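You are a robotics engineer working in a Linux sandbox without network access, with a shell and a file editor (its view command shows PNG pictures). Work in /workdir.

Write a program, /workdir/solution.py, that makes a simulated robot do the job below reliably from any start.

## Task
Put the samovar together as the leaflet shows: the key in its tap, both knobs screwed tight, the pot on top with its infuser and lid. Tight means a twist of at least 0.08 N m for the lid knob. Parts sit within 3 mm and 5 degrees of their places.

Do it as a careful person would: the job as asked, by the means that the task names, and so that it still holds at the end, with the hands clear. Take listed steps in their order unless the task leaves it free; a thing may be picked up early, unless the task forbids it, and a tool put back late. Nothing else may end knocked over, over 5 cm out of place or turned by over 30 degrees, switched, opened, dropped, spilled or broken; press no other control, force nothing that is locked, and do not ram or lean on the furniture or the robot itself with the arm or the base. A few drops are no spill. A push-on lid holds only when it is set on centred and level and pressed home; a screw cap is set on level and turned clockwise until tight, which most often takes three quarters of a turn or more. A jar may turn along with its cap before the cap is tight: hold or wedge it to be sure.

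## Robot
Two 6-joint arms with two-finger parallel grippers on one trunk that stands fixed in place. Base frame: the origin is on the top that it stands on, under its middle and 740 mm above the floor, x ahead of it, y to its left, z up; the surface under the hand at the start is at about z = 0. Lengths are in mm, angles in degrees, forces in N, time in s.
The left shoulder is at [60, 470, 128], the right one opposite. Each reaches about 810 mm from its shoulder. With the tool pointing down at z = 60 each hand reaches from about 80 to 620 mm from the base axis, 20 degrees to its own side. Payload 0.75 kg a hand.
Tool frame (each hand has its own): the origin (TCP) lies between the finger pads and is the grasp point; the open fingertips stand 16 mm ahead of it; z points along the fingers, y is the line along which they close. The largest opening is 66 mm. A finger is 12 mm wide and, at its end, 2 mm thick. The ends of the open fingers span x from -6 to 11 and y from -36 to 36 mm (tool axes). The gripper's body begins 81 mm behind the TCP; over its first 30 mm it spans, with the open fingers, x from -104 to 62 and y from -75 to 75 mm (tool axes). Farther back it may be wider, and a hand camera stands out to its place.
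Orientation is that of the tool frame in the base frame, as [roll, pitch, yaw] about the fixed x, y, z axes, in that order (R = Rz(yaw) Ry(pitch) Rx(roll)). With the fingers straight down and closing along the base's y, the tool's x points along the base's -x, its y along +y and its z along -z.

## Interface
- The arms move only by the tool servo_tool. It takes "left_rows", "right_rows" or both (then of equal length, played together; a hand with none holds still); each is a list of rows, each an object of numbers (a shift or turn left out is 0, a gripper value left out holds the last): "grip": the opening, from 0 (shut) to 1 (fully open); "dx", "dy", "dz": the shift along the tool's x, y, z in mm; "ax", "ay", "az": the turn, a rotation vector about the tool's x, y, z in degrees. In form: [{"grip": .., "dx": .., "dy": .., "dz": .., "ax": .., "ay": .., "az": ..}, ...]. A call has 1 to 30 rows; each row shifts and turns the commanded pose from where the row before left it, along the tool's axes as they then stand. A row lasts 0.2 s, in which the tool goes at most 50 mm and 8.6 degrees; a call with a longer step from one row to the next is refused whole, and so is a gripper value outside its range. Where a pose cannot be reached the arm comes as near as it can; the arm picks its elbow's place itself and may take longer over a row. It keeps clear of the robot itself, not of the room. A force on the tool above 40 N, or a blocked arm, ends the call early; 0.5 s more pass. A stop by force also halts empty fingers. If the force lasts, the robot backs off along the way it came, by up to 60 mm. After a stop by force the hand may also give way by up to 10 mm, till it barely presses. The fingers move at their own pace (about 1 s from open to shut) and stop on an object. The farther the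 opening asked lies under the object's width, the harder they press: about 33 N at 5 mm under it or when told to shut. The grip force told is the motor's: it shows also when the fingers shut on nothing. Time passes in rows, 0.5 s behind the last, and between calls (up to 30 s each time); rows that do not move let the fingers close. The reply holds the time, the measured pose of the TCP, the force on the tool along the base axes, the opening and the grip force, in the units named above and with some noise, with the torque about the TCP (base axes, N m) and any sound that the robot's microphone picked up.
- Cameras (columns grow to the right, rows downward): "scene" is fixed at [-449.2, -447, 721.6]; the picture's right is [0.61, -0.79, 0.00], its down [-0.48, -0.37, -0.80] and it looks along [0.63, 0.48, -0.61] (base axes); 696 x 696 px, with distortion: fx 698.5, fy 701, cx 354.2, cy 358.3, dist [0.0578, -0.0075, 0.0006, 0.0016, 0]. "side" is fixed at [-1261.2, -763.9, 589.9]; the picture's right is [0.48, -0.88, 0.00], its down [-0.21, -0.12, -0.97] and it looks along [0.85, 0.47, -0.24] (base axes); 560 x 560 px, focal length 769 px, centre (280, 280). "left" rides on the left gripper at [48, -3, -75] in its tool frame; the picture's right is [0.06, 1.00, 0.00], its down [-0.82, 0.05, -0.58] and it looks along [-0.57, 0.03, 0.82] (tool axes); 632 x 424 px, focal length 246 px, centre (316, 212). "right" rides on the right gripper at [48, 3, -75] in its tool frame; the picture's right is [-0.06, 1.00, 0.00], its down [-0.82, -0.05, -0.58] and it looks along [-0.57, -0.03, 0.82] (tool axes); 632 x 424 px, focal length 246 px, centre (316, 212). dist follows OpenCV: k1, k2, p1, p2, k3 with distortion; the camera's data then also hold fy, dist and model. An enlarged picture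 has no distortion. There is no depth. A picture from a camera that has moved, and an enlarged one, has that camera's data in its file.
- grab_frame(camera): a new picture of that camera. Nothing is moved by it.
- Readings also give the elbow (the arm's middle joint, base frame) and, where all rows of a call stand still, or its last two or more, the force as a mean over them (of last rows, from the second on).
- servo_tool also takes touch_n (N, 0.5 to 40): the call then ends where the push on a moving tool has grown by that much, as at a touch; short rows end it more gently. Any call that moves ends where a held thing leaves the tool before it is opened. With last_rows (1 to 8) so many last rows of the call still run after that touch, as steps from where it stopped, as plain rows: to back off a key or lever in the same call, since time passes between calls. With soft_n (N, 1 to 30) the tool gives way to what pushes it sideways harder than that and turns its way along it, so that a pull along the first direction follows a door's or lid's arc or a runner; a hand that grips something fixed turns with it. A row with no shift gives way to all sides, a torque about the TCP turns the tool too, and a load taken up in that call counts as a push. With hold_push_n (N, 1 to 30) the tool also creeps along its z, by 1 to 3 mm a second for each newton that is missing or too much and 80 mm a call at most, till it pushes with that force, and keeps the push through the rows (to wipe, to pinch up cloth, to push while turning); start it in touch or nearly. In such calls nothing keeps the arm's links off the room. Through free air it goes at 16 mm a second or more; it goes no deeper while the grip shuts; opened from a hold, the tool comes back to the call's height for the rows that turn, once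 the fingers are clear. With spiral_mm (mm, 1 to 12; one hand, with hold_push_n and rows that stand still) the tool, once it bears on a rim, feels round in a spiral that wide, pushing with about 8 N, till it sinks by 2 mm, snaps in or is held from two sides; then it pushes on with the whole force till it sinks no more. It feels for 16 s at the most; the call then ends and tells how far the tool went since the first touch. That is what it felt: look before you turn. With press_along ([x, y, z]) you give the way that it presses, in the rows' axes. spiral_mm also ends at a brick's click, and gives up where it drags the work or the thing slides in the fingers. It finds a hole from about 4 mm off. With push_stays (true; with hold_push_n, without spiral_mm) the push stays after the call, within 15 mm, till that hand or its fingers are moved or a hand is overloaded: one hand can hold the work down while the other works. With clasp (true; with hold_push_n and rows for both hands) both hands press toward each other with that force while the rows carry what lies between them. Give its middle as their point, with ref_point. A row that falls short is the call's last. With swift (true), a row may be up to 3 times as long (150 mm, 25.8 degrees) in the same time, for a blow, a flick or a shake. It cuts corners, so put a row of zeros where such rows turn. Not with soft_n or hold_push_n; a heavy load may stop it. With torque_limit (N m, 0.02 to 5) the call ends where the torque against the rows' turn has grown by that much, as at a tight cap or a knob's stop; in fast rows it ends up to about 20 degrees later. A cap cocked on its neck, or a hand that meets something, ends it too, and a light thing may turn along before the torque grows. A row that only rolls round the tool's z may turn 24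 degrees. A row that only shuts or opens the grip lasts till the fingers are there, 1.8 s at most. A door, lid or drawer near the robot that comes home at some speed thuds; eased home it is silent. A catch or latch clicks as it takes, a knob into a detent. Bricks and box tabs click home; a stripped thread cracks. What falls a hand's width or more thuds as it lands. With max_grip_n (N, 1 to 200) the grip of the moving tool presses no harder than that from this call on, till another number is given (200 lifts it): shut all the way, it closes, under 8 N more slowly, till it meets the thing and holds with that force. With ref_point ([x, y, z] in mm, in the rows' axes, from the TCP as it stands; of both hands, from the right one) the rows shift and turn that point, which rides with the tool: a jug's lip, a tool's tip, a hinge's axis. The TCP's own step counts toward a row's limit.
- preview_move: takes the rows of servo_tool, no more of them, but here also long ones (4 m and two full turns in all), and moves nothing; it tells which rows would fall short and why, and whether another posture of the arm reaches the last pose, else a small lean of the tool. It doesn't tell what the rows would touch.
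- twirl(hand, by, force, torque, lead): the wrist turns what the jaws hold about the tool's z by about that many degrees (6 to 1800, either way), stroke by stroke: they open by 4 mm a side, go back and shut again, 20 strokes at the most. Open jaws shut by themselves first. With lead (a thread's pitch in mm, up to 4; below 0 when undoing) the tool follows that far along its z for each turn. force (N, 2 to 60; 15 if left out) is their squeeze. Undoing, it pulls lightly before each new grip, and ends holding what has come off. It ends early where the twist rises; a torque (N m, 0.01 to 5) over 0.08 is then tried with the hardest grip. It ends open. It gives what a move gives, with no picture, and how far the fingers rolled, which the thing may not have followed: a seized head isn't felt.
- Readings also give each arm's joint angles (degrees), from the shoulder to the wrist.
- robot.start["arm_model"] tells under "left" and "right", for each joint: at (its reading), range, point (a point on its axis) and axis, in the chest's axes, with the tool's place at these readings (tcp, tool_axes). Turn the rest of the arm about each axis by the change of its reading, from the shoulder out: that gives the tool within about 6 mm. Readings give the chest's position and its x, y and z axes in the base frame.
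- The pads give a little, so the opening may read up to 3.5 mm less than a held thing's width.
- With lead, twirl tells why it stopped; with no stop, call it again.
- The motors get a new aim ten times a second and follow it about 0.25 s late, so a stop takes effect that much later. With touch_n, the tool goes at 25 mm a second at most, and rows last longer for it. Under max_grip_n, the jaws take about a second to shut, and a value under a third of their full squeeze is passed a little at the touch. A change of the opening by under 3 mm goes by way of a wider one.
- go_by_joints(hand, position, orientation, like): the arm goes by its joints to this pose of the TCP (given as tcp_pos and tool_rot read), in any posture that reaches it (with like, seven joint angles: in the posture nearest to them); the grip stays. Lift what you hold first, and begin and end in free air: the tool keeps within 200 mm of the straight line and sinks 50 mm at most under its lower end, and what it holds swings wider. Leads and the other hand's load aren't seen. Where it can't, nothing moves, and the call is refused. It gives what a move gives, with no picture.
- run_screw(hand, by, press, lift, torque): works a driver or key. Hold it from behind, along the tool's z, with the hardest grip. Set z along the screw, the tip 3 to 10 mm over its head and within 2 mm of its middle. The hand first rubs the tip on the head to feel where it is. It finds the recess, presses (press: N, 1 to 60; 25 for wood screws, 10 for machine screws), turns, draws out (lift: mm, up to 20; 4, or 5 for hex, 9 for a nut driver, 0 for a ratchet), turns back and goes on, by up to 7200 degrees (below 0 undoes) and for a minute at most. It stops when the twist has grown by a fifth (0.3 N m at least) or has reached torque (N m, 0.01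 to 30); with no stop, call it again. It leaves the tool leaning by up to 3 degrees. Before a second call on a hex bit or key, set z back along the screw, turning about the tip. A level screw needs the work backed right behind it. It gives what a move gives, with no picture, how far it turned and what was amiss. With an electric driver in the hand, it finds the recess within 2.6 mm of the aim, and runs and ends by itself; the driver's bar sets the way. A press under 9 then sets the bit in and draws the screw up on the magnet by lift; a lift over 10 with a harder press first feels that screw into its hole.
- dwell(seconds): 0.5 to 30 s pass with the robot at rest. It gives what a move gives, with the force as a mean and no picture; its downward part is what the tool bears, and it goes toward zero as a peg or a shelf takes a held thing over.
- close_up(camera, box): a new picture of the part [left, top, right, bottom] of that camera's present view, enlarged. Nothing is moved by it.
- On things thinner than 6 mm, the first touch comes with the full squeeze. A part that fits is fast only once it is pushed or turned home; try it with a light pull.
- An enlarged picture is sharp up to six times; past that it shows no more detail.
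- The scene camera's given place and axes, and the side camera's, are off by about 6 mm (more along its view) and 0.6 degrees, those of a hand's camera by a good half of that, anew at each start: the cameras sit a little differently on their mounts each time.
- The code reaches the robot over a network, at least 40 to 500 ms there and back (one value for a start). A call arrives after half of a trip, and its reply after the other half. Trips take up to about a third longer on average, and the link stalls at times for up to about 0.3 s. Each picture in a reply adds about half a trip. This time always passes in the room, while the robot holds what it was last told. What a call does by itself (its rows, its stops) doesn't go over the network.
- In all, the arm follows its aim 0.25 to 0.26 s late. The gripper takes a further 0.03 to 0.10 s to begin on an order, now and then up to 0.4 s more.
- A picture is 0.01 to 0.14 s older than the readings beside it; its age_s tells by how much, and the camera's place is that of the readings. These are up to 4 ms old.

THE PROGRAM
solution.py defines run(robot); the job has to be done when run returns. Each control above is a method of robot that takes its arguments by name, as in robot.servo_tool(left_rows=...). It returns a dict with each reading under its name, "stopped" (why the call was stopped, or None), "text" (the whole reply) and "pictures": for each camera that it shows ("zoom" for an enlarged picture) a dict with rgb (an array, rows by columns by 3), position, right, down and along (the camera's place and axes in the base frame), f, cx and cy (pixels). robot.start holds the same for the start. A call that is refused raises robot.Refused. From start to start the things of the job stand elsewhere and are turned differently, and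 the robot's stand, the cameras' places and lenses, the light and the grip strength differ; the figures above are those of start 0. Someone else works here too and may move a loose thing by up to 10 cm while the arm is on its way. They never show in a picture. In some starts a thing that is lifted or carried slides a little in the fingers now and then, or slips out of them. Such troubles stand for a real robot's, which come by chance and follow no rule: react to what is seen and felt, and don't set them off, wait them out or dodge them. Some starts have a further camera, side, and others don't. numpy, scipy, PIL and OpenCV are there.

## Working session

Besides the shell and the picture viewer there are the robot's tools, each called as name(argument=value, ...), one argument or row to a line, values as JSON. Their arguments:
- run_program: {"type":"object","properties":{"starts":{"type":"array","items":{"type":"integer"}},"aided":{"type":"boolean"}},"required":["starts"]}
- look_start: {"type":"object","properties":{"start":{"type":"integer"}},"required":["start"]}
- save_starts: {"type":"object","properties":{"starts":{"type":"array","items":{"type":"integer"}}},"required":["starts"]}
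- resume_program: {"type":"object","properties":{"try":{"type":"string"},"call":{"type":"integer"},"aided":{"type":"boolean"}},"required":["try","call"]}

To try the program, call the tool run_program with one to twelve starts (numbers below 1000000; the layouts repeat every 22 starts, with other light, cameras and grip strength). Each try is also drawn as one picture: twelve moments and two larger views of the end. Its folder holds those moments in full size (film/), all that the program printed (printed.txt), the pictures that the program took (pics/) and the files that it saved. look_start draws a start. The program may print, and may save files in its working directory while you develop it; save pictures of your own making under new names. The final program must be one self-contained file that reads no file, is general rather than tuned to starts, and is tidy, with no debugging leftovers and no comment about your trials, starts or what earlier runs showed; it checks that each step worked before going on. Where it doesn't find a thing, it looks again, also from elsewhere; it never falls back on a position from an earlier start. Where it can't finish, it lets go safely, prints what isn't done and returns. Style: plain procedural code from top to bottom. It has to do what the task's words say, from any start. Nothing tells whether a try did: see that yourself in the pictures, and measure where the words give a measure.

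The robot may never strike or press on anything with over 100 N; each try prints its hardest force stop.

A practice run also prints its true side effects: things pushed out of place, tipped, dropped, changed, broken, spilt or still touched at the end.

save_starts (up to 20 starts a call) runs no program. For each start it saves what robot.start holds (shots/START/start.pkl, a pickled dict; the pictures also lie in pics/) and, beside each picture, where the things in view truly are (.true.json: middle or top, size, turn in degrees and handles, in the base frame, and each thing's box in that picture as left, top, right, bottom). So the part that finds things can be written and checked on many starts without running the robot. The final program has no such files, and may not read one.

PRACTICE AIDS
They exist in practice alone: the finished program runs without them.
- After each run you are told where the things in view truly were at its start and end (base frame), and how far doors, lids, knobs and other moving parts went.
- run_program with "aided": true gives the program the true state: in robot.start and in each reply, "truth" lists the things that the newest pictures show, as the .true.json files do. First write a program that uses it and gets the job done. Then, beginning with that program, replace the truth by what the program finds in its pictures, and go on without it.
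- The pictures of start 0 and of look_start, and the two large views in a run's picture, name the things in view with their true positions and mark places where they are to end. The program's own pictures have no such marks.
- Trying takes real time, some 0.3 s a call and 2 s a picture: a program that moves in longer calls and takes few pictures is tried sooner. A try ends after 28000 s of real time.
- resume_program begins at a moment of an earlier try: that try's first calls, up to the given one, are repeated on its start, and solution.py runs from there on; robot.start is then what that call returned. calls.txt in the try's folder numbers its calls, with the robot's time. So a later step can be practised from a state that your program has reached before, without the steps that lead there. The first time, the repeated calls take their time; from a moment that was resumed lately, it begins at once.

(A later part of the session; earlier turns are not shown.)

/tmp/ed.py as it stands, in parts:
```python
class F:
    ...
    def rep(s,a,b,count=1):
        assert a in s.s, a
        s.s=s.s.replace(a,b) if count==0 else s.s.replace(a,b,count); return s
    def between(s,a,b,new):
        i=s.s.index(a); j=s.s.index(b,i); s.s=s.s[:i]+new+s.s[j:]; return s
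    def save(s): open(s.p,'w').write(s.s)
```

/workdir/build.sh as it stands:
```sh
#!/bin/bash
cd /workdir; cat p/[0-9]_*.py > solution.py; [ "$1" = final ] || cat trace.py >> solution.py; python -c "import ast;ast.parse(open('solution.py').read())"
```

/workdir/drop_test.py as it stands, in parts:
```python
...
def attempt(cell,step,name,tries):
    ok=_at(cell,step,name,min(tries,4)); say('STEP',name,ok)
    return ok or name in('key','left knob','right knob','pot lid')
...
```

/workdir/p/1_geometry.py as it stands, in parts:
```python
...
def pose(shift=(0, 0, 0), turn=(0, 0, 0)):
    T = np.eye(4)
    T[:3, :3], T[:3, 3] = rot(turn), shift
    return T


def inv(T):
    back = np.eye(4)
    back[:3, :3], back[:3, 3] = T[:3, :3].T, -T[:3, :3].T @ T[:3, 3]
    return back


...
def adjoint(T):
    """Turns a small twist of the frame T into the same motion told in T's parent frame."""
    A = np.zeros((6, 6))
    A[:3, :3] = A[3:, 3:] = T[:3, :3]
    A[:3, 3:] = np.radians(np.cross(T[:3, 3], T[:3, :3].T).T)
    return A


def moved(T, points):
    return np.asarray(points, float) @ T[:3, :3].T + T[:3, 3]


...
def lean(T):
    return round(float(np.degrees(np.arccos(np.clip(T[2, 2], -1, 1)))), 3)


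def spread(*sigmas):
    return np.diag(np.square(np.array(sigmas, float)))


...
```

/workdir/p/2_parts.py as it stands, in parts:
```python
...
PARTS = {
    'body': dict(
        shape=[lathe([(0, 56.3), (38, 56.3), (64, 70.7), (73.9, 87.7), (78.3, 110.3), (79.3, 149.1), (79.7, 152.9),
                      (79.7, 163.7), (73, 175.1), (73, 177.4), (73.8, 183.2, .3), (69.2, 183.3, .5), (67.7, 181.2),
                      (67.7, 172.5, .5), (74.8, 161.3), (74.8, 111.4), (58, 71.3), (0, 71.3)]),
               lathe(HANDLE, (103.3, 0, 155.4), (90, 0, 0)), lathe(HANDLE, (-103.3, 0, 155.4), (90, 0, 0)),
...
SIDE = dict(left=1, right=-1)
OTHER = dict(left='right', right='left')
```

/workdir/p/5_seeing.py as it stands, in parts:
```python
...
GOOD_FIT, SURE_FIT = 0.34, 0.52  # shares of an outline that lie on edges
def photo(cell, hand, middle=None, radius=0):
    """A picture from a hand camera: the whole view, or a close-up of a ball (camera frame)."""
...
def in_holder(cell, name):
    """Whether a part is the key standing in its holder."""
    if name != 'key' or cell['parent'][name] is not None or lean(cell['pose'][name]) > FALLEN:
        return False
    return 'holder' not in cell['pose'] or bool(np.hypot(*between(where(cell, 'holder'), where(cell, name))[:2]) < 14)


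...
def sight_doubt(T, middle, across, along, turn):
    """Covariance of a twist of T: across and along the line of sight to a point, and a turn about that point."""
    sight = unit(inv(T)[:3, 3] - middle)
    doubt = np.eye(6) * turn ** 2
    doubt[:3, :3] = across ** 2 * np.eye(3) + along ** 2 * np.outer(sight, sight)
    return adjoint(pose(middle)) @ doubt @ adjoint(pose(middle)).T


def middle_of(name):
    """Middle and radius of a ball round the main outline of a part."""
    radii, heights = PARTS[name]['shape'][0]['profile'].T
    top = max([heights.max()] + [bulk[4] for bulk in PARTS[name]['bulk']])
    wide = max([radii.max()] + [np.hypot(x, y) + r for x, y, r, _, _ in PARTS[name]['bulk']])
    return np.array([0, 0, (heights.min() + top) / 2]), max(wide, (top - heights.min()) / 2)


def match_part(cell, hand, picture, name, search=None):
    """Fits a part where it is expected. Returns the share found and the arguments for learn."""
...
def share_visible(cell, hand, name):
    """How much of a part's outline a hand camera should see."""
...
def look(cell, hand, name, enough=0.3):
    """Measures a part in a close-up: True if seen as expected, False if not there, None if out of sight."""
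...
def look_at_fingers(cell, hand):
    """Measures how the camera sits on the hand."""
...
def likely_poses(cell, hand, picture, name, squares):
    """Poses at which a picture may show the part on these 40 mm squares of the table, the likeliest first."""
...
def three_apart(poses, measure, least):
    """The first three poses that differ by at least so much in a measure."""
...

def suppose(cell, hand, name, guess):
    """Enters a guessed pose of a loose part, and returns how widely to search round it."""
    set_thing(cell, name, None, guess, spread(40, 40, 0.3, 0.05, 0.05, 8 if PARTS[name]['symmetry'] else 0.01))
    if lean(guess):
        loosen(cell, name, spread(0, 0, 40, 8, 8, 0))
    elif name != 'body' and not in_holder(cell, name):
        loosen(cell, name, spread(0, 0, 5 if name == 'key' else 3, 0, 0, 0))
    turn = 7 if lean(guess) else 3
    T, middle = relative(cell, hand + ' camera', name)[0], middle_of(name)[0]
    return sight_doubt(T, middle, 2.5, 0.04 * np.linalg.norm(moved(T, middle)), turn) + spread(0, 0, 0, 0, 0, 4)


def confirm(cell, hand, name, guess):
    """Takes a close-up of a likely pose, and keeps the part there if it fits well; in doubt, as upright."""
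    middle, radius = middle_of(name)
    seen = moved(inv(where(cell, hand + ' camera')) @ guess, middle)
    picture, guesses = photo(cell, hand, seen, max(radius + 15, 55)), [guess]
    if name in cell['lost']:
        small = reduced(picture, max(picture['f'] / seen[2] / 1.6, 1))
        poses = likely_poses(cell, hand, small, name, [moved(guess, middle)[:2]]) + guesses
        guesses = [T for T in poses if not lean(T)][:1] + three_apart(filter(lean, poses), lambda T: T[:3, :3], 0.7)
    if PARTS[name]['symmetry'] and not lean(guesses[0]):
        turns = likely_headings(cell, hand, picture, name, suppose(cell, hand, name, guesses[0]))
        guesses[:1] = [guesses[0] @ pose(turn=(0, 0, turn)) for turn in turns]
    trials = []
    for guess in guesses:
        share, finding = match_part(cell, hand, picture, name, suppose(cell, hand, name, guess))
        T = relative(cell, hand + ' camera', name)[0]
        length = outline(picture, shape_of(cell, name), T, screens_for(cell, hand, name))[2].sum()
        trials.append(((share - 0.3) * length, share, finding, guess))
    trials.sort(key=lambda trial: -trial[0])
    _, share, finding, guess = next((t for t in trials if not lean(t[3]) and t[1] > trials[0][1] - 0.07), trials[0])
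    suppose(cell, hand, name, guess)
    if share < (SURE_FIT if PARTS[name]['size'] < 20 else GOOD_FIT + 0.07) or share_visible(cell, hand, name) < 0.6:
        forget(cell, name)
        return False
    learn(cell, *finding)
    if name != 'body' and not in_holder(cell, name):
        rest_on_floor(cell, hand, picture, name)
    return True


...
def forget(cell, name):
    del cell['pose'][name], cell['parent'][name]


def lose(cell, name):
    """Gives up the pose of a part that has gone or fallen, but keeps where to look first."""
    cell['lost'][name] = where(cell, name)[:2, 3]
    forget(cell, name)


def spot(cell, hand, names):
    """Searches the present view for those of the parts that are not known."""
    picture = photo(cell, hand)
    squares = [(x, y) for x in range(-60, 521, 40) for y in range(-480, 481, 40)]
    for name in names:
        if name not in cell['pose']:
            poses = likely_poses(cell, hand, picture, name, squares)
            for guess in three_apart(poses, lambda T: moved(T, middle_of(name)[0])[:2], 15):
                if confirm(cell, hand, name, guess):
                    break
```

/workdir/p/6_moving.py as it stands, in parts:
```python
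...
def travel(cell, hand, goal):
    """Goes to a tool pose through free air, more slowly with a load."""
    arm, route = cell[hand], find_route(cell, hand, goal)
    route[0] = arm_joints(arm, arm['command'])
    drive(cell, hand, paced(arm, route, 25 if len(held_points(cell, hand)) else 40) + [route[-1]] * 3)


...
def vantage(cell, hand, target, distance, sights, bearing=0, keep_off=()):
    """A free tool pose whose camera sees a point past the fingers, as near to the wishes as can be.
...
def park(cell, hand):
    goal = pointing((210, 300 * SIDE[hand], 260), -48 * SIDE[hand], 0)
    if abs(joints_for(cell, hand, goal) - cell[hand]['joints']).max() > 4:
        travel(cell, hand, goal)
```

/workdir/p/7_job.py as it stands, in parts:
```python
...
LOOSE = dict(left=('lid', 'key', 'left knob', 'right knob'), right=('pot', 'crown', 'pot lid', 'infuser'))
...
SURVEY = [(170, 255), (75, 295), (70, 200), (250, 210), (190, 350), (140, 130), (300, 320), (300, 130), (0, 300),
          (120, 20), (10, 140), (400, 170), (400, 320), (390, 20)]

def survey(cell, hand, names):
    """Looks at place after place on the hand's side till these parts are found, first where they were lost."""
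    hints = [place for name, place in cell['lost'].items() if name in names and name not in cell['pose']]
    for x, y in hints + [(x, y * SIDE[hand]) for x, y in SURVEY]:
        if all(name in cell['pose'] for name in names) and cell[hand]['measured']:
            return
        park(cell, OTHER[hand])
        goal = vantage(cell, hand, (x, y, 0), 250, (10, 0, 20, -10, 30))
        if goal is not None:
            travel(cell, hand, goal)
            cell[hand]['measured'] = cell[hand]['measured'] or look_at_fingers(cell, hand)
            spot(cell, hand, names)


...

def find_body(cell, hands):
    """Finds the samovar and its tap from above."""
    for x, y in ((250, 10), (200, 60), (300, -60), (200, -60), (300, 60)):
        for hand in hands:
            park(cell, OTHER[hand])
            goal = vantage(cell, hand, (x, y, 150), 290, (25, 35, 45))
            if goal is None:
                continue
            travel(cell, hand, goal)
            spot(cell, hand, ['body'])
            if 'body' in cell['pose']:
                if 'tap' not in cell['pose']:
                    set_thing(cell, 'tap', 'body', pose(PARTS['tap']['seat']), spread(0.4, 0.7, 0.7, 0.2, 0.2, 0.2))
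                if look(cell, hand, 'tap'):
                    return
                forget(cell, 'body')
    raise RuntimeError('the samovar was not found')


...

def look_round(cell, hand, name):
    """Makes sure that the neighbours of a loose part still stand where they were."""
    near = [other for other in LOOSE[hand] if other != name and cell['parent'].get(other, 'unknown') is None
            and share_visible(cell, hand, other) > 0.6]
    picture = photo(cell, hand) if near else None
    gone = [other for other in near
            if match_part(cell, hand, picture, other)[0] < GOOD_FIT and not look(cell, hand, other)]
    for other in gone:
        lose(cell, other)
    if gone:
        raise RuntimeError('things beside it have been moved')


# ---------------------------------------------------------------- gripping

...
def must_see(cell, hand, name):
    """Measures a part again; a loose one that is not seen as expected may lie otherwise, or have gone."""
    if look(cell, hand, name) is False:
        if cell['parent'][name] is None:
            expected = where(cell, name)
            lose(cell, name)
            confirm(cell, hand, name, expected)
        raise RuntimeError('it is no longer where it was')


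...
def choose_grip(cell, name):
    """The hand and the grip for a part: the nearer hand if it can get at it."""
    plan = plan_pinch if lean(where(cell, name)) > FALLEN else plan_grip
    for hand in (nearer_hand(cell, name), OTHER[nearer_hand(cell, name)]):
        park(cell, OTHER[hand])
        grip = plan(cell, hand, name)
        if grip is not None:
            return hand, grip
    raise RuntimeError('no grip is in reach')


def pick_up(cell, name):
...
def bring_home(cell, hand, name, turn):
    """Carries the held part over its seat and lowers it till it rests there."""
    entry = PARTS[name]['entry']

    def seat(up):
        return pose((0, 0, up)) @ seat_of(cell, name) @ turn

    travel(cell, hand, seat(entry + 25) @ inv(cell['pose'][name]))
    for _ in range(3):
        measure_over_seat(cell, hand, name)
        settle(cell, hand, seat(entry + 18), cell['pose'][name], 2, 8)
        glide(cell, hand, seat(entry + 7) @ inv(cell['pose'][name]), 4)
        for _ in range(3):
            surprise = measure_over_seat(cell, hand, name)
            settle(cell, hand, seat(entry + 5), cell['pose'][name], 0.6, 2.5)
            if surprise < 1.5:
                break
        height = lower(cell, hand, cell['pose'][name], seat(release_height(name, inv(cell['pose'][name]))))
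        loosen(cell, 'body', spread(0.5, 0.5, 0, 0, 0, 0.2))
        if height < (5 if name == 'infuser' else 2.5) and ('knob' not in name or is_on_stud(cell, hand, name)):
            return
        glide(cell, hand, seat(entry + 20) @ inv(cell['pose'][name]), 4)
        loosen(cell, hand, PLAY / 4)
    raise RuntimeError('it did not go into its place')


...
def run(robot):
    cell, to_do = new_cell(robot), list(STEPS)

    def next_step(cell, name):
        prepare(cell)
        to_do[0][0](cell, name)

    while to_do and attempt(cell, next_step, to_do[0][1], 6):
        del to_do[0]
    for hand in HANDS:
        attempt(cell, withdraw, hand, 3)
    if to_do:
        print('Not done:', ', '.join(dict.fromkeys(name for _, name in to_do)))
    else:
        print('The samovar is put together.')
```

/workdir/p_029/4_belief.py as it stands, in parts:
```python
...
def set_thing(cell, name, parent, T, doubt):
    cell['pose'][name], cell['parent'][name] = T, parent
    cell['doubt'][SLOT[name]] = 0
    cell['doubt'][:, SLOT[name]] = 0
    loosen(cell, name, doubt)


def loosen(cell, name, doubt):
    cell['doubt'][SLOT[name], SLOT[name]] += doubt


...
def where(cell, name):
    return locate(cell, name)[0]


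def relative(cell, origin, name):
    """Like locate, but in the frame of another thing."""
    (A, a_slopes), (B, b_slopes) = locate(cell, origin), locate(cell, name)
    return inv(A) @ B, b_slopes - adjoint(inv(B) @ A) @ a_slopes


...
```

```bash
cd /workdir && cp -r p p_030 && cat > e1.py <<'E'
from ed import F
f=F('p/5_seeing.py')
f.between("def suppose(","def confirm(",'''def suppose(cell, hand, name, guess):
    """Enters a guessed pose of a loose part, and returns how widely to search round it."""
    middle = middle_of(name)[0]
    set_thing(cell, name, None, guess, spread(40, 40, 0.3, 0.05, 0.05, 8 if PARTS[name]['symmetry'] else 0.01))
    if lean(guess):
        level = adjoint(inv(guess) @ pose(moved(guess, middle)))
        set_thing(cell, name, None, guess, level @ spread(40, 40, 4, 8, 8, 8) @ level.T)
    elif name != 'body' and not in_holder(cell, name):
        loosen(cell, name, spread(0, 0, 5 if name == 'key' else 3, 0, 0, 0))
    turn = 7 if lean(guess) else 3
    T = relative(cell, hand + ' camera', name)[0]
    return sight_doubt(T, middle, 2.5, 0.04 * np.linalg.norm(moved(T, middle)), turn) + spread(0, 0, 0, 0, 0, 4)


''')
f.s=f.s[:f.s.index("def spot(")].rstrip('\n')+'\n\n\n'
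f.save()
f=F('p/7_job.py')
f.between("def survey(","def find_body(",'''def lose_moved(cell, hand, name=None):
    """Gives up the loose parts in view, but for this one, that no longer stand where they were; True if any."""
    near = [other for other in LOOSE[hand] if other != name and cell['parent'].get(other, 'unknown') is None
            and share_visible(cell, hand, other) > 0.6]
    picture = photo(cell, hand) if near else None
    gone = [other for other in near
            if match_part(cell, hand, picture, other)[0] < GOOD_FIT and not look(cell, hand, other)]
    for other in gone:
        lose(cell, other)
    return bool(gone)


def seen_from_aside(cell, hand, name):
    """Checks from a second side a part that has been found anew; if it is not there, the hand goes back."""
    back, expected = where(cell, hand), where(cell, name)
    goal = vantage(cell, hand, moved(expected, middle_of(name)[0]), 190, (35, 25, 45, 0, -10))
    if goal is not None:
        travel(cell, hand, goal)
        if look(cell, hand, name) is False:
            forget(cell, name)
            if not confirm(cell, hand, name, expected):
                travel(cell, hand, back)
    return name in cell['pose']


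def spot(cell, hand, names):
    """Searches the present view for those of the parts that are not known."""
    squares = [(x, y) for x in range(-60, 521, 40) for y in range(-480, 481, 40)]
    for name in names:
        if name not in cell['pose']:
            poses = likely_poses(cell, hand, photo(cell, hand), name, squares)
            for guess in three_apart(poses, lambda T: moved(T, middle_of(name)[0])[:2], 15):
                if confirm(cell, hand, name, guess) and (name not in cell['lost'] or seen_from_aside(cell, hand, name)):
                    break


def survey(cell, hand, names):
    """Looks at place after place on the hand's side till these parts are found, first where they were lost."""
    hints = [place for name, place in cell['lost'].items() if name in names and name not in cell['pose']]
    for x, y in hints + [(x, y * SIDE[hand]) for x, y in SURVEY]:
        if all(name in cell['pose'] for name in names) and cell[hand]['measured']:
            return
        park(cell, OTHER[hand])
        goal = vantage(cell, hand, (x, y, 0), 250, (10, 0, 20, -10, 30))
        if goal is not None:
            travel(cell, hand, goal)
            cell[hand]['measured'] = cell[hand]['measured'] or look_at_fingers(cell, hand)
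            if cell['lost']:
                lose_moved(cell, hand)
            spot(cell, hand, names)


def find_part(cell, name):
    """Searches the side of the table where a part belongs or was lost and, if need be, the other one."""
    own = 'left' if name in LOOSE['left'] else 'right'
    first = own if name not in cell['lost'] or cell['lost'][name][1] * SIDE[own] > 0 else OTHER[own]
    for hand in (first, OTHER[first]):
        survey(cell, hand, LOOSE[hand] + (name,) * (hand != own))
        if name in cell['pose']:
            return
    raise RuntimeError('it was not found')


''')
f.between("def look_round(","# ---------------------------------------------------------------- gripping","")
f.rep('''    if cell['parent'][name] is None:
        look_round(cell, hand, name)
''','''    if cell['parent'][name] is None and lose_moved(cell, hand, name):
        raise RuntimeError('things beside it have been moved')
''')
f.rep('''            return hand, grip
    raise RuntimeError('no grip is in reach')''','''            return hand, grip
    if cell['parent'][name] is None:
        lose(cell, name)
    raise RuntimeError('no grip is in reach')''')
f.rep("if height < (5 if name == 'infuser' else 2.5) and","if height < (5 if entry > 15 else 2.5) and")
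f.rep("to_do[0][1], 6):","to_do[0][1], 8):")
f.save()
E
PYTHONPATH=. python e1.py && ./build.sh && grep -n "look_round" -r p trace.py; tail -c 300 p/5_seeing.py; head -3 p/6_moving.py
(MD=/tmp/m1 ONLY=1 python mock.py 6 "side:crown:61:40" 2>&1 | tail -3 | cut -c1-200) & MD=/tmp/m2 python mock.py 12 "move:left knob:20:-30" "drop:pot" 2>&1 | tail -5 | cut -c1-200; wait
```

```text
 - foot[2]]), np.zeros((1, 1)))


def forget(cell, name):
    del cell['pose'][name], cell['parent'][name]


def lose(cell, name):
    """Gives up the pose of a part that has gone or fallen, but keeps where to look first."""
    cell['lost'][name] = where(cell, name)[:2, 3]
    forget(cell, name)


# ---------------------------------------------------------------- keeping clear

FULL_GAP = 66.3
crown: the held thing left the tool
The samovar is put together.
calls 65 pics 52 sim 149 cpu 18 ['pot', 'pot lid', 'infuser'] []
left knob: it is no longer where it was
pot: the held thing left the tool
The samovar is put together.
calls 398 pics 238 sim 861 cpu 63 [] []
```

```bash
cd /workdir && ./build.sh && sed -i 's/^_SEED,_UPTO=.*/_SEED,_UPTO=1,0.42/; s/min(tries,4)/min(tries,6)/' drop_test.py && cat drop_test.py >> solution.py && MD=/tmp/m1 timeout 200 python mock.py 3 2>&1 | tail -5 | cut -c1-200
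```

```text
right knob: DROPPED
pot: DROPPED
pot lid: DROPPED
The samovar is put together.
calls 271 pics 157 sim 520 cpu 59 [] []
```

run_program(
  starts=[170,171,172,173,174,175,176,177],
  aided=true,
)

```text
start 170: the program ran to its end; ended at 3772 s after 1717 calls; force stops 0; side effects: none; picture: runs/031_start170/film.png
truly, at the start (base frame, mm): brass samovar middle [202.0, 37.0, 92.0], turned -91.0 degrees; tap key middle [59.0, 234.0, 38.0], turned -89.0 degrees; samovar lid middle [208.0, 293.0, 26.0], turned -89.0 degrees; samovar crown middle [93.0, -321.0, 24.0], turned -76.0 degrees; flowered samovar pot middle [242.0, -248.0, 44.0], turned -76.0 degrees; tea infuser middle [124.0, -217.0, 26.0], turned -76.0 degrees; china pot lid middle [187.0, -331.0, 21.0], turned -76.0 degrees; lid knob middle [71.0, 350.0, 18.0], turned -89.0 degrees; lid knob middle [73.0, 295.0, 18.0], turned -89.0 degrees; samovar leaflet middle [505.0, 251.0, 133.0], turned -82.0 degrees; green tray middle [158.0, 292.0, 15.0], turned -89.0 degrees; green tray middle [162.0, -267.0, 7.0], turned -76.0 degrees
truly, at the end (base frame, mm): brass samovar middle [202.0, 37.0, 92.0], turned -91.0 degrees; tap key middle [87.0, 261.0, 13.0], turned -180.0 degrees; samovar lid middle [239.0, 37.0, 198.0], turned -92.0 degrees; samovar crown middle [238.0, 37.0, 217.0], turned 146.0 degrees; flowered samovar pot middle [237.0, 35.0, 260.0], turned -91.0 degrees; tea infuser middle [169.0, -46.0, 25.0], turned -7.0 degrees; china pot lid middle [187.0, -331.0, 21.0], turned -76.0 degrees; lid knob middle [86.0, 368.0, 18.0], turned -96.0 degrees; lid knob middle [240.0, 93.0, 203.0], turned -138.0 degrees; green tray middle [166.0, 303.0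, 15.0], turned -95.0 degrees; green tray middle [162.0, -267.0, 7.0], turned -76.0 degrees; samovar leaflet middle [505.0, 251.0, 133.0], turned -82.0 degrees
key: DROPPED
key: it was not found
key: it was not found
key: it was not found
key: it was not found
key: it was not found
left knob: DROPPED
left knob: the grip missed
left knob: the grip missed
right knob: the fingers did not get to it
right knob: a pose was out of reach
right knob: the fingers did not get to it
right knob: a pose was out of reach
right knob: the fingers did not get to it
right knob: a pose was out of reach
crown: DROPPED
pot: DROPPED
infuser: DROPPED
infuser: no grip is in reach
infuser: no grip is in reach
infuser: no grip is in reach
infuser: no grip is in reach
infuser: no grip is in reach
Not done: infuser, pot lid

start 171: the program ran to its end; ended at 1274 s after 779 calls; force stops 0; side effects: none; picture: runs/031_start171/film.png
truly, at the start (base frame, mm): brass samovar middle [233.0, 2.0, 92.0], turned -92.0 degrees; tap key middle [36.0, 234.0, 38.0], turned -95.0 degrees; samovar lid middle [190.0, 277.0, 26.0], turned -95.0 degrees; samovar crown middle [112.0, -308.0, 24.0], turned -87.0 degrees; flowered samovar pot middle [272.0, -267.0, 44.0], turned -87.0 degrees; tea infuser middle [163.0, -213.0, 26.0], turned -87.0 degrees; china pot lid middle [201.0, -337.0, 21.0], turned -87.0 degrees; lid knob middle [60.0, 348.0, 18.0], turned -95.0 degrees; lid knob middle [55.0, 293.0, 18.0], turned -95.0 degrees; samovar leaflet middle [491.0, 334.0, 133.0], turned -85.0 degrees; green tray middle [190.0, -269.0, 7.0], turned -87.0 degrees; green tray middle [140.0, 281.0, 15.0], turned -95.0 degrees
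truly, at the end (base frame, mm): brass samovar middle [233.0, 2.0, 92.0], turned -92.0 degrees; tap key middle [153.0, 5.0, 110.0], turned -92.0 degrees; samovar lid middle [270.0, 2.0, 198.0], turned -93.0 degrees; samovar crown middle [270.0, 3.0, 217.0], turned 140.0 degrees; flowered samovar pot middle [271.0, 4.0, 260.0], turned -85.0 degrees; tea infuser middle [271.0, 4.0, 280.0], turned 140.0 degrees; china pot lid middle [271.0, 3.0, 312.0], turned 169.0 degrees; lid knob middle [267.0, -53.0, 203.0], turned 83.0 degrees; lid knob middle [272.0, 58.0, 203.0], turned -77.0 degrees; green tray middle [191.0, -263.0, 7.0], turned -87.0 degrees; green tray middle [140.0, 281.0, 15.0], turned -95.0 degrees; samovar leaflet middle [491.0, 334.0, 133.0], turned -85.0 degrees
key: DROPPED
crown: DROPPED
pot: DROPPED
infuser: DROPPED
pot lid: DROPPED
The samovar is put together.

start 172: the program ran to its end; ended at 1053 s after 620 calls; force stops 0; side effects: none; picture: runs/031_start172/film.png
truly, at the start (base frame, mm): brass samovar middle [197.0, 28.0, 92.0], turned -86.0 degrees; tap key middle [77.0, 229.0, 38.0], turned -88.0 degrees; samovar lid middle [226.0, 289.0, 26.0], turned -88.0 degrees; samovar crown middle [92.0, -282.0, 24.0], turned -88.0 degrees; flowered samovar pot middle [253.0, -243.0, 44.0], turned -88.0 degrees; tea infuser middle [144.0, -187.0, 26.0], turned -88.0 degrees; china pot lid middle [181.0, -312.0, 21.0], turned -88.0 degrees; lid knob middle [89.0, 344.0, 18.0], turned -88.0 degrees; lid knob middle [91.0, 289.0, 18.0], turned -88.0 degrees; samovar leaflet middle [502.0, 237.0, 133.0], turned -85.0 degrees; green tray middle [171.0, -244.0, 7.0], turned -88.0 degrees; green tray middle [176.0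, 287.0, 15.0], turned -88.0 degrees
truly, at the end (base frame, mm): brass samovar middle [197.0, 28.0, 92.0], turned -86.0 degrees; tap key middle [118.0, 22.0, 110.0], turned 94.0 degrees; samovar lid middle [233.0, 31.0, 198.0], turned -87.0 degrees; samovar crown middle [232.0, 31.0, 217.0], turned -29.0 degrees; flowered samovar pot middle [232.0, 28.0, 260.0], turned -86.0 degrees; tea infuser middle [232.0, 29.0, 280.0], turned 108.0 degrees; china pot lid middle [232.0, 30.0, 312.0], turned 13.0 degrees; lid knob middle [236.0, -25.0, 203.0], turned 66.0 degrees; lid knob middle [229.0, 87.0, 203.0], turned -79.0 degrees; green tray middle [171.0, -244.0, 7.0], turned -88.0 degrees; green tray middle [176.0, 288.0, 15.0], turned -89.0 degrees; samovar leaflet middle [502.0, 237.0, 133.0], turned -85.0 degrees
key: DROPPED
left knob: DROPPED
crown: DROPPED
infuser: DROPPED
pot lid: DROPPED
The samovar is put together.

start 173: the program ran to its end; ended at 3610 s after 2006 calls; force stops 0; side effects: none; picture: runs/031_start173/film.png
truly, at the start (base frame, mm): brass samovar middle [223.0, -6.0, 92.0], turned -89.0 degrees; tap key middle [26.0, 219.0, 38.0], turned -100.0 degrees; samovar lid middle [184.0, 246.0, 26.0], turned -100.0 degrees; samovar crown middle [77.0, -298.0, 24.0], turned -88.0 degrees; flowered samovar pot middle [238.0, -261.0, 44.0], turned -88.0 degrees; tea infuser middle [130.0, -204.0, 26.0], turned -88.0 degrees; china pot lid middle [166.0, -329.0, 21.0], turned -88.0 degrees; lid knob middle [62.0, 329.0, 18.0], turned -100.0 degrees; lid knob middle [52.0, 275.0, 18.0], turned -100.0 degrees; samovar leaflet middle [446.0, 355.0, 133.0], turned -82.0 degrees; green tray middle [156.0, -261.0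, 7.0], turned -88.0 degrees; green tray middle [134.0, 255.0, 15.0], turned -100.0 degrees
truly, at the end (base frame, mm): brass samovar middle [223.0, -6.0, 92.0], turned -89.0 degrees; tap key middle [144.0, -8.0, 110.0], turned -88.0 degrees; samovar lid middle [260.0, -4.0, 198.0], turned -90.0 degrees; samovar crown middle [260.0, -5.0, 217.0], turned 119.0 degrees; flowered samovar pot middle [260.0, -7.0, 260.0], turned -91.0 degrees; tea infuser middle [260.0, -5.0, 280.0], turned 46.0 degrees; china pot lid middle [260.0, -5.0, 312.0], turned -148.0 degrees; lid knob middle [260.0, 52.0, 203.0], turned 70.0 degrees; lid knob middle [122.0, -70.0, 10.0], turned -47.0 degrees; green tray middle [156.0, -261.0, 7.0], turned -88.0 degrees; green tray middle [135.0, 255.0, 15.0], turned -101.0 degrees; samovar leaflet middle [446.0, 355.0, 133.0], turned -82.0 degrees
key: DROPPED
right knob: DROPPED
right knob: no grip suits its place
right knob: no grip suits its place
right knob: no grip suits its place
right knob: no grip suits its place
right knob: no grip suits its place
crown: DROPPED
pot: stopped in row 10 (right hand): the held thing left the tool; the commanded pose is now the measured one
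pot: stopped in row 6 (right hand): the held thing left the tool; the commanded pose is now the measured one
infuser: DROPPED
pot lid: DROPPED
The samovar is put together.

start 174: the program ran to its end; ended at 2575 s after 769 calls; force stops 0; side effects: none; picture: runs/031_start174/film.png
truly, at the start (base frame, mm): brass samovar middle [226.0, -7.0, 92.0], turned -88.0 degrees; tap key middle [48.0, 233.0, 38.0], turned -102.0 degrees; samovar lid middle [206.0, 255.0, 26.0], turned -102.0 degrees; samovar crown middle [76.0, -316.0, 24.0], turned -79.0 degrees; flowered samovar pot middle [229.0, -253.0, 44.0], turned -79.0 degrees; tea infuser middle [113.0, -214.0, 26.0], turned -79.0 degrees; china pot lid middle [168.0, -332.0, 21.0], turned -79.0 degrees; lid knob middle [87.0, 342.0, 18.0], turned -102.0 degrees; lid knob middle [76.0, 289.0, 18.0], turned -102.0 degrees; green tray middle [148.0, -267.0, 7.0], turned -79.0 degrees; samovar leaflet middle [520.0, 260.0, 133.0], turned -99.0 degrees; green tray middle [158.0, 265.0, 15.0], turned -102.0 degrees
truly, at the end (base frame, mm): brass samovar middle [226.0, -7.0, 92.0], turned -88.0 degrees; tap key middle [146.0, -10.0, 110.0], turned 92.0 degrees; samovar lid middle [263.0, -5.0, 198.0], turned -88.0 degrees; samovar crown middle [262.0, -5.0, 217.0], turned 65.0 degrees; flowered samovar pot middle [199.0, -243.0, 44.0], turned -81.0 degrees; tea infuser middle [112.0, -214.0, 26.0], turned -79.0 degrees; china pot lid middle [168.0, -332.0, 21.0], turned -79.0 degrees; lid knob middle [261.0, 51.0, 203.0], turned 59.0 degrees; lid knob middle [265.0, -61.0, 203.0], turned 73.0 degrees; green tray middle [158.0, 265.0, 15.0], turned -102.0 degrees; green tray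 middle [147.0, -267.0, 7.0], turned -79.0 degrees; samovar leaflet middle [520.0, 260.0, 133.0], turned -99.0 degrees
key: DROPPED
right knob: DROPPED
right knob: it is no longer where it was
crown: DROPPED
pot: DROPPED
pot: no grip is in reach
pot: it is no longer where it was
pot: no grip is in reach
pot: no grip is in reach
pot: no grip is in reach
Not done: pot, infuser, pot lid

start 175: the program ran to its end; ended at 1149 s after 699 calls; force stops 0; side effects: none; picture: runs/031_start175/film.png
truly, at the start (base frame, mm): brass samovar middle [200.0, 8.0, 92.0], turned -90.0 degrees; tap key middle [60.0, 229.0, 38.0], turned -91.0 degrees; samovar lid middle [211.0, 282.0, 26.0], turned -91.0 degrees; samovar crown middle [80.0, -305.0, 24.0], turned -83.0 degrees; flowered samovar pot middle [237.0, -253.0, 44.0], turned -83.0 degrees; tea infuser middle [124.0, -207.0, 26.0], turned -83.0 degrees; china pot lid middle [171.0, -328.0, 21.0], turned -83.0 degrees; lid knob middle [77.0, 344.0, 18.0], turned -91.0 degrees; lid knob middle [76.0, 289.0, 18.0], turned -91.0 degrees; samovar leaflet middle [515.0, 332.0, 133.0], turned -96.0 degrees; green tray middle [156.0, -261.0, 7.0], turned -83.0 degrees; green tray middle [161.0, 282.0, 15.0], turned -91.0 degrees
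truly, at the end (base frame, mm): brass samovar middle [200.0, 8.0, 92.0], turned -90.0 degrees; tap key middle [120.0, 9.0, 110.0], turned -90.0 degrees; samovar lid middle [236.0, 8.0, 198.0], turned -91.0 degrees; samovar crown middle [236.0, 8.0, 217.0], turned 58.0 degrees; flowered samovar pot middle [235.0, 6.0, 260.0], turned -91.0 degrees; tea infuser middle [235.0, 7.0, 280.0], turned 161.0 degrees; china pot lid middle [235.0, 7.0, 312.0], turned -171.0 degrees; lid knob middle [235.0, -48.0, 203.0], turned 45.0 degrees; lid knob middle [237.0, 64.0, 203.0], turned -72.0 degrees; green tray middle [161.0, 285.0, 15.0], turned -92.0 degrees; green tray middle [156.0, -262.0, 7.0], turned -83.0 degrees; samovar leaflet middle [515.0, 332.0, 133.0], turned -96.0 degrees
key: DROPPED
right knob: DROPPED
pot: DROPPED
pot lid: DROPPED
The samovar is put together.

start 176: the program ran to its end; ended at 2007 s after 900 calls; force stops 0; side effects: none; picture: runs/031_start176/film.png
truly, at the start (base frame, mm): brass samovar middle [208.0, 15.0, 92.0], turned -90.0 degrees; tap key middle [74.0, 215.0, 38.0], turned -86.0 degrees; samovar lid middle [220.0, 279.0, 26.0], turned -86.0 degrees; samovar crown middle [93.0, -288.0, 24.0], turned -86.0 degrees; flowered samovar pot middle [253.0, -243.0, 44.0], turned -86.0 degrees; tea infuser middle [142.0, -191.0, 26.0], turned -86.0 degrees; china pot lid middle [183.0, -315.0, 21.0], turned -86.0 degrees; lid knob middle [81.0, 330.0, 18.0], turned -86.0 degrees; lid knob middle [85.0, 275.0, 18.0], turned -86.0 degrees; samovar leaflet middle [488.0, 320.0, 133.0], turned -104.0 degrees; green tray middle [171.0, -247.0, 7.0], turned -86.0 degrees; green tray middle [170.0, 276.0, 15.0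], turned -86.0 degrees
truly, at the end (base frame, mm): brass samovar middle [208.0, 15.0, 92.0], turned -90.0 degrees; tap key middle [129.0, 15.0, 110.0], turned -89.0 degrees; samovar lid middle [246.0, 15.0, 198.0], turned -90.0 degrees; samovar crown middle [247.0, 15.0, 217.0], turned 53.0 degrees; flowered samovar pot middle [245.0, 15.0, 260.0], turned -91.0 degrees; tea infuser middle [244.0, 17.0, 280.0], turned -176.0 degrees; china pot lid middle [244.0, 17.0, 312.0], turned -66.0 degrees; lid knob middle [247.0, -41.0, 203.0], turned -107.0 degrees; lid knob middle [246.0, 71.0, 203.0], turned -82.0 degrees; green tray middle [170.0, 276.0, 15.0], turned -86.0 degrees; green tray middle [171.0, -247.0, 7.0], turned -86.0 degrees; samovar leaflet middle [488.0, 320.0, 133.0], turned -104.0 degrees
key: DROPPED
left knob: DROPPED
right knob: DROPPED
crown: DROPPED
crown: it is no longer where it was
pot: DROPPED
infuser: DROPPED
pot lid: DROPPED
The samovar is put together.

start 177: the program ran to its end; ended at 1894 s after 818 calls; force stops 0; side effects: none; picture: runs/031_start177/film.png
truly, at the start (base frame, mm): brass samovar middle [216.0, -2.0, 92.0], turned -90.0 degrees; tap key middle [52.0, 229.0, 38.0], turned -102.0 degrees; samovar lid middle [210.0, 250.0, 26.0], turned -102.0 degrees; samovar crown middle [112.0, -308.0, 24.0], turned -85.0 degrees; flowered samovar pot middle [270.0, -259.0, 44.0], turned -85.0 degrees; tea infuser middle [158.0, -210.0, 26.0], turned -85.0 degrees; china pot lid middle [203.0, -332.0, 21.0], turned -85.0 degrees; lid knob middle [91.0, 338.0, 18.0], turned -102.0 degrees; lid knob middle [80.0, 284.0, 18.0], turned -102.0 degrees; green tray middle [188.0, -265.0, 7.0],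 turned -85.0 degrees; samovar leaflet middle [498.0, 278.0, 133.0], turned -95.0 degrees; green tray middle [162.0, 261.0, 15.0], turned -102.0 degrees
truly, at the end (base frame, mm): brass samovar middle [216.0, -2.0, 92.0], turned -90.0 degrees; tap key middle [83.0, 262.0, 13.0], turned 76.0 degrees; samovar lid middle [251.0, -2.0, 198.0], turned -90.0 degrees; samovar crown middle [251.0, -2.0, 217.0], turned -3.0 degrees; flowered samovar pot middle [249.0, -2.0, 260.0], turned -90.0 degrees; tea infuser middle [156.0, 9.0, 25.0], turned 42.0 degrees; china pot lid middle [203.0, -334.0, 21.0], turned -84.0 degrees; lid knob middle [252.0, -58.0, 203.0], turned 68.0 degrees; lid knob middle [87.0, 289.0, 18.0], turned -105.0 degrees; green tray middle [189.0, -267.0, 7.0], turned -85.0 degrees; green tray middle [161.0, 261.0, 15.0], turned -103.0 degrees; samovar leaflet middle [498.0, 278.0, 133.0], turned -95.0 degrees
key: DROPPED
key: no grip is in reach
key: it was not found
key: no grip is in reach
key: no grip is in reach
key: no grip is in reach
left knob: no grip is in reach
left knob: no grip is in reach
left knob: no grip is in reach
left knob: no grip is in reach
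left knob: no grip is in reach
left knob: no grip is in reach
pot: DROPPED
infuser: DROPPED
infuser: it is no longer where it was
infuser: it is no longer where it was
infuser: it is no longer where it was
infuser: it is no longer where it was
infuser: it is no longer where it was
Not done: infuser, pot lid
```

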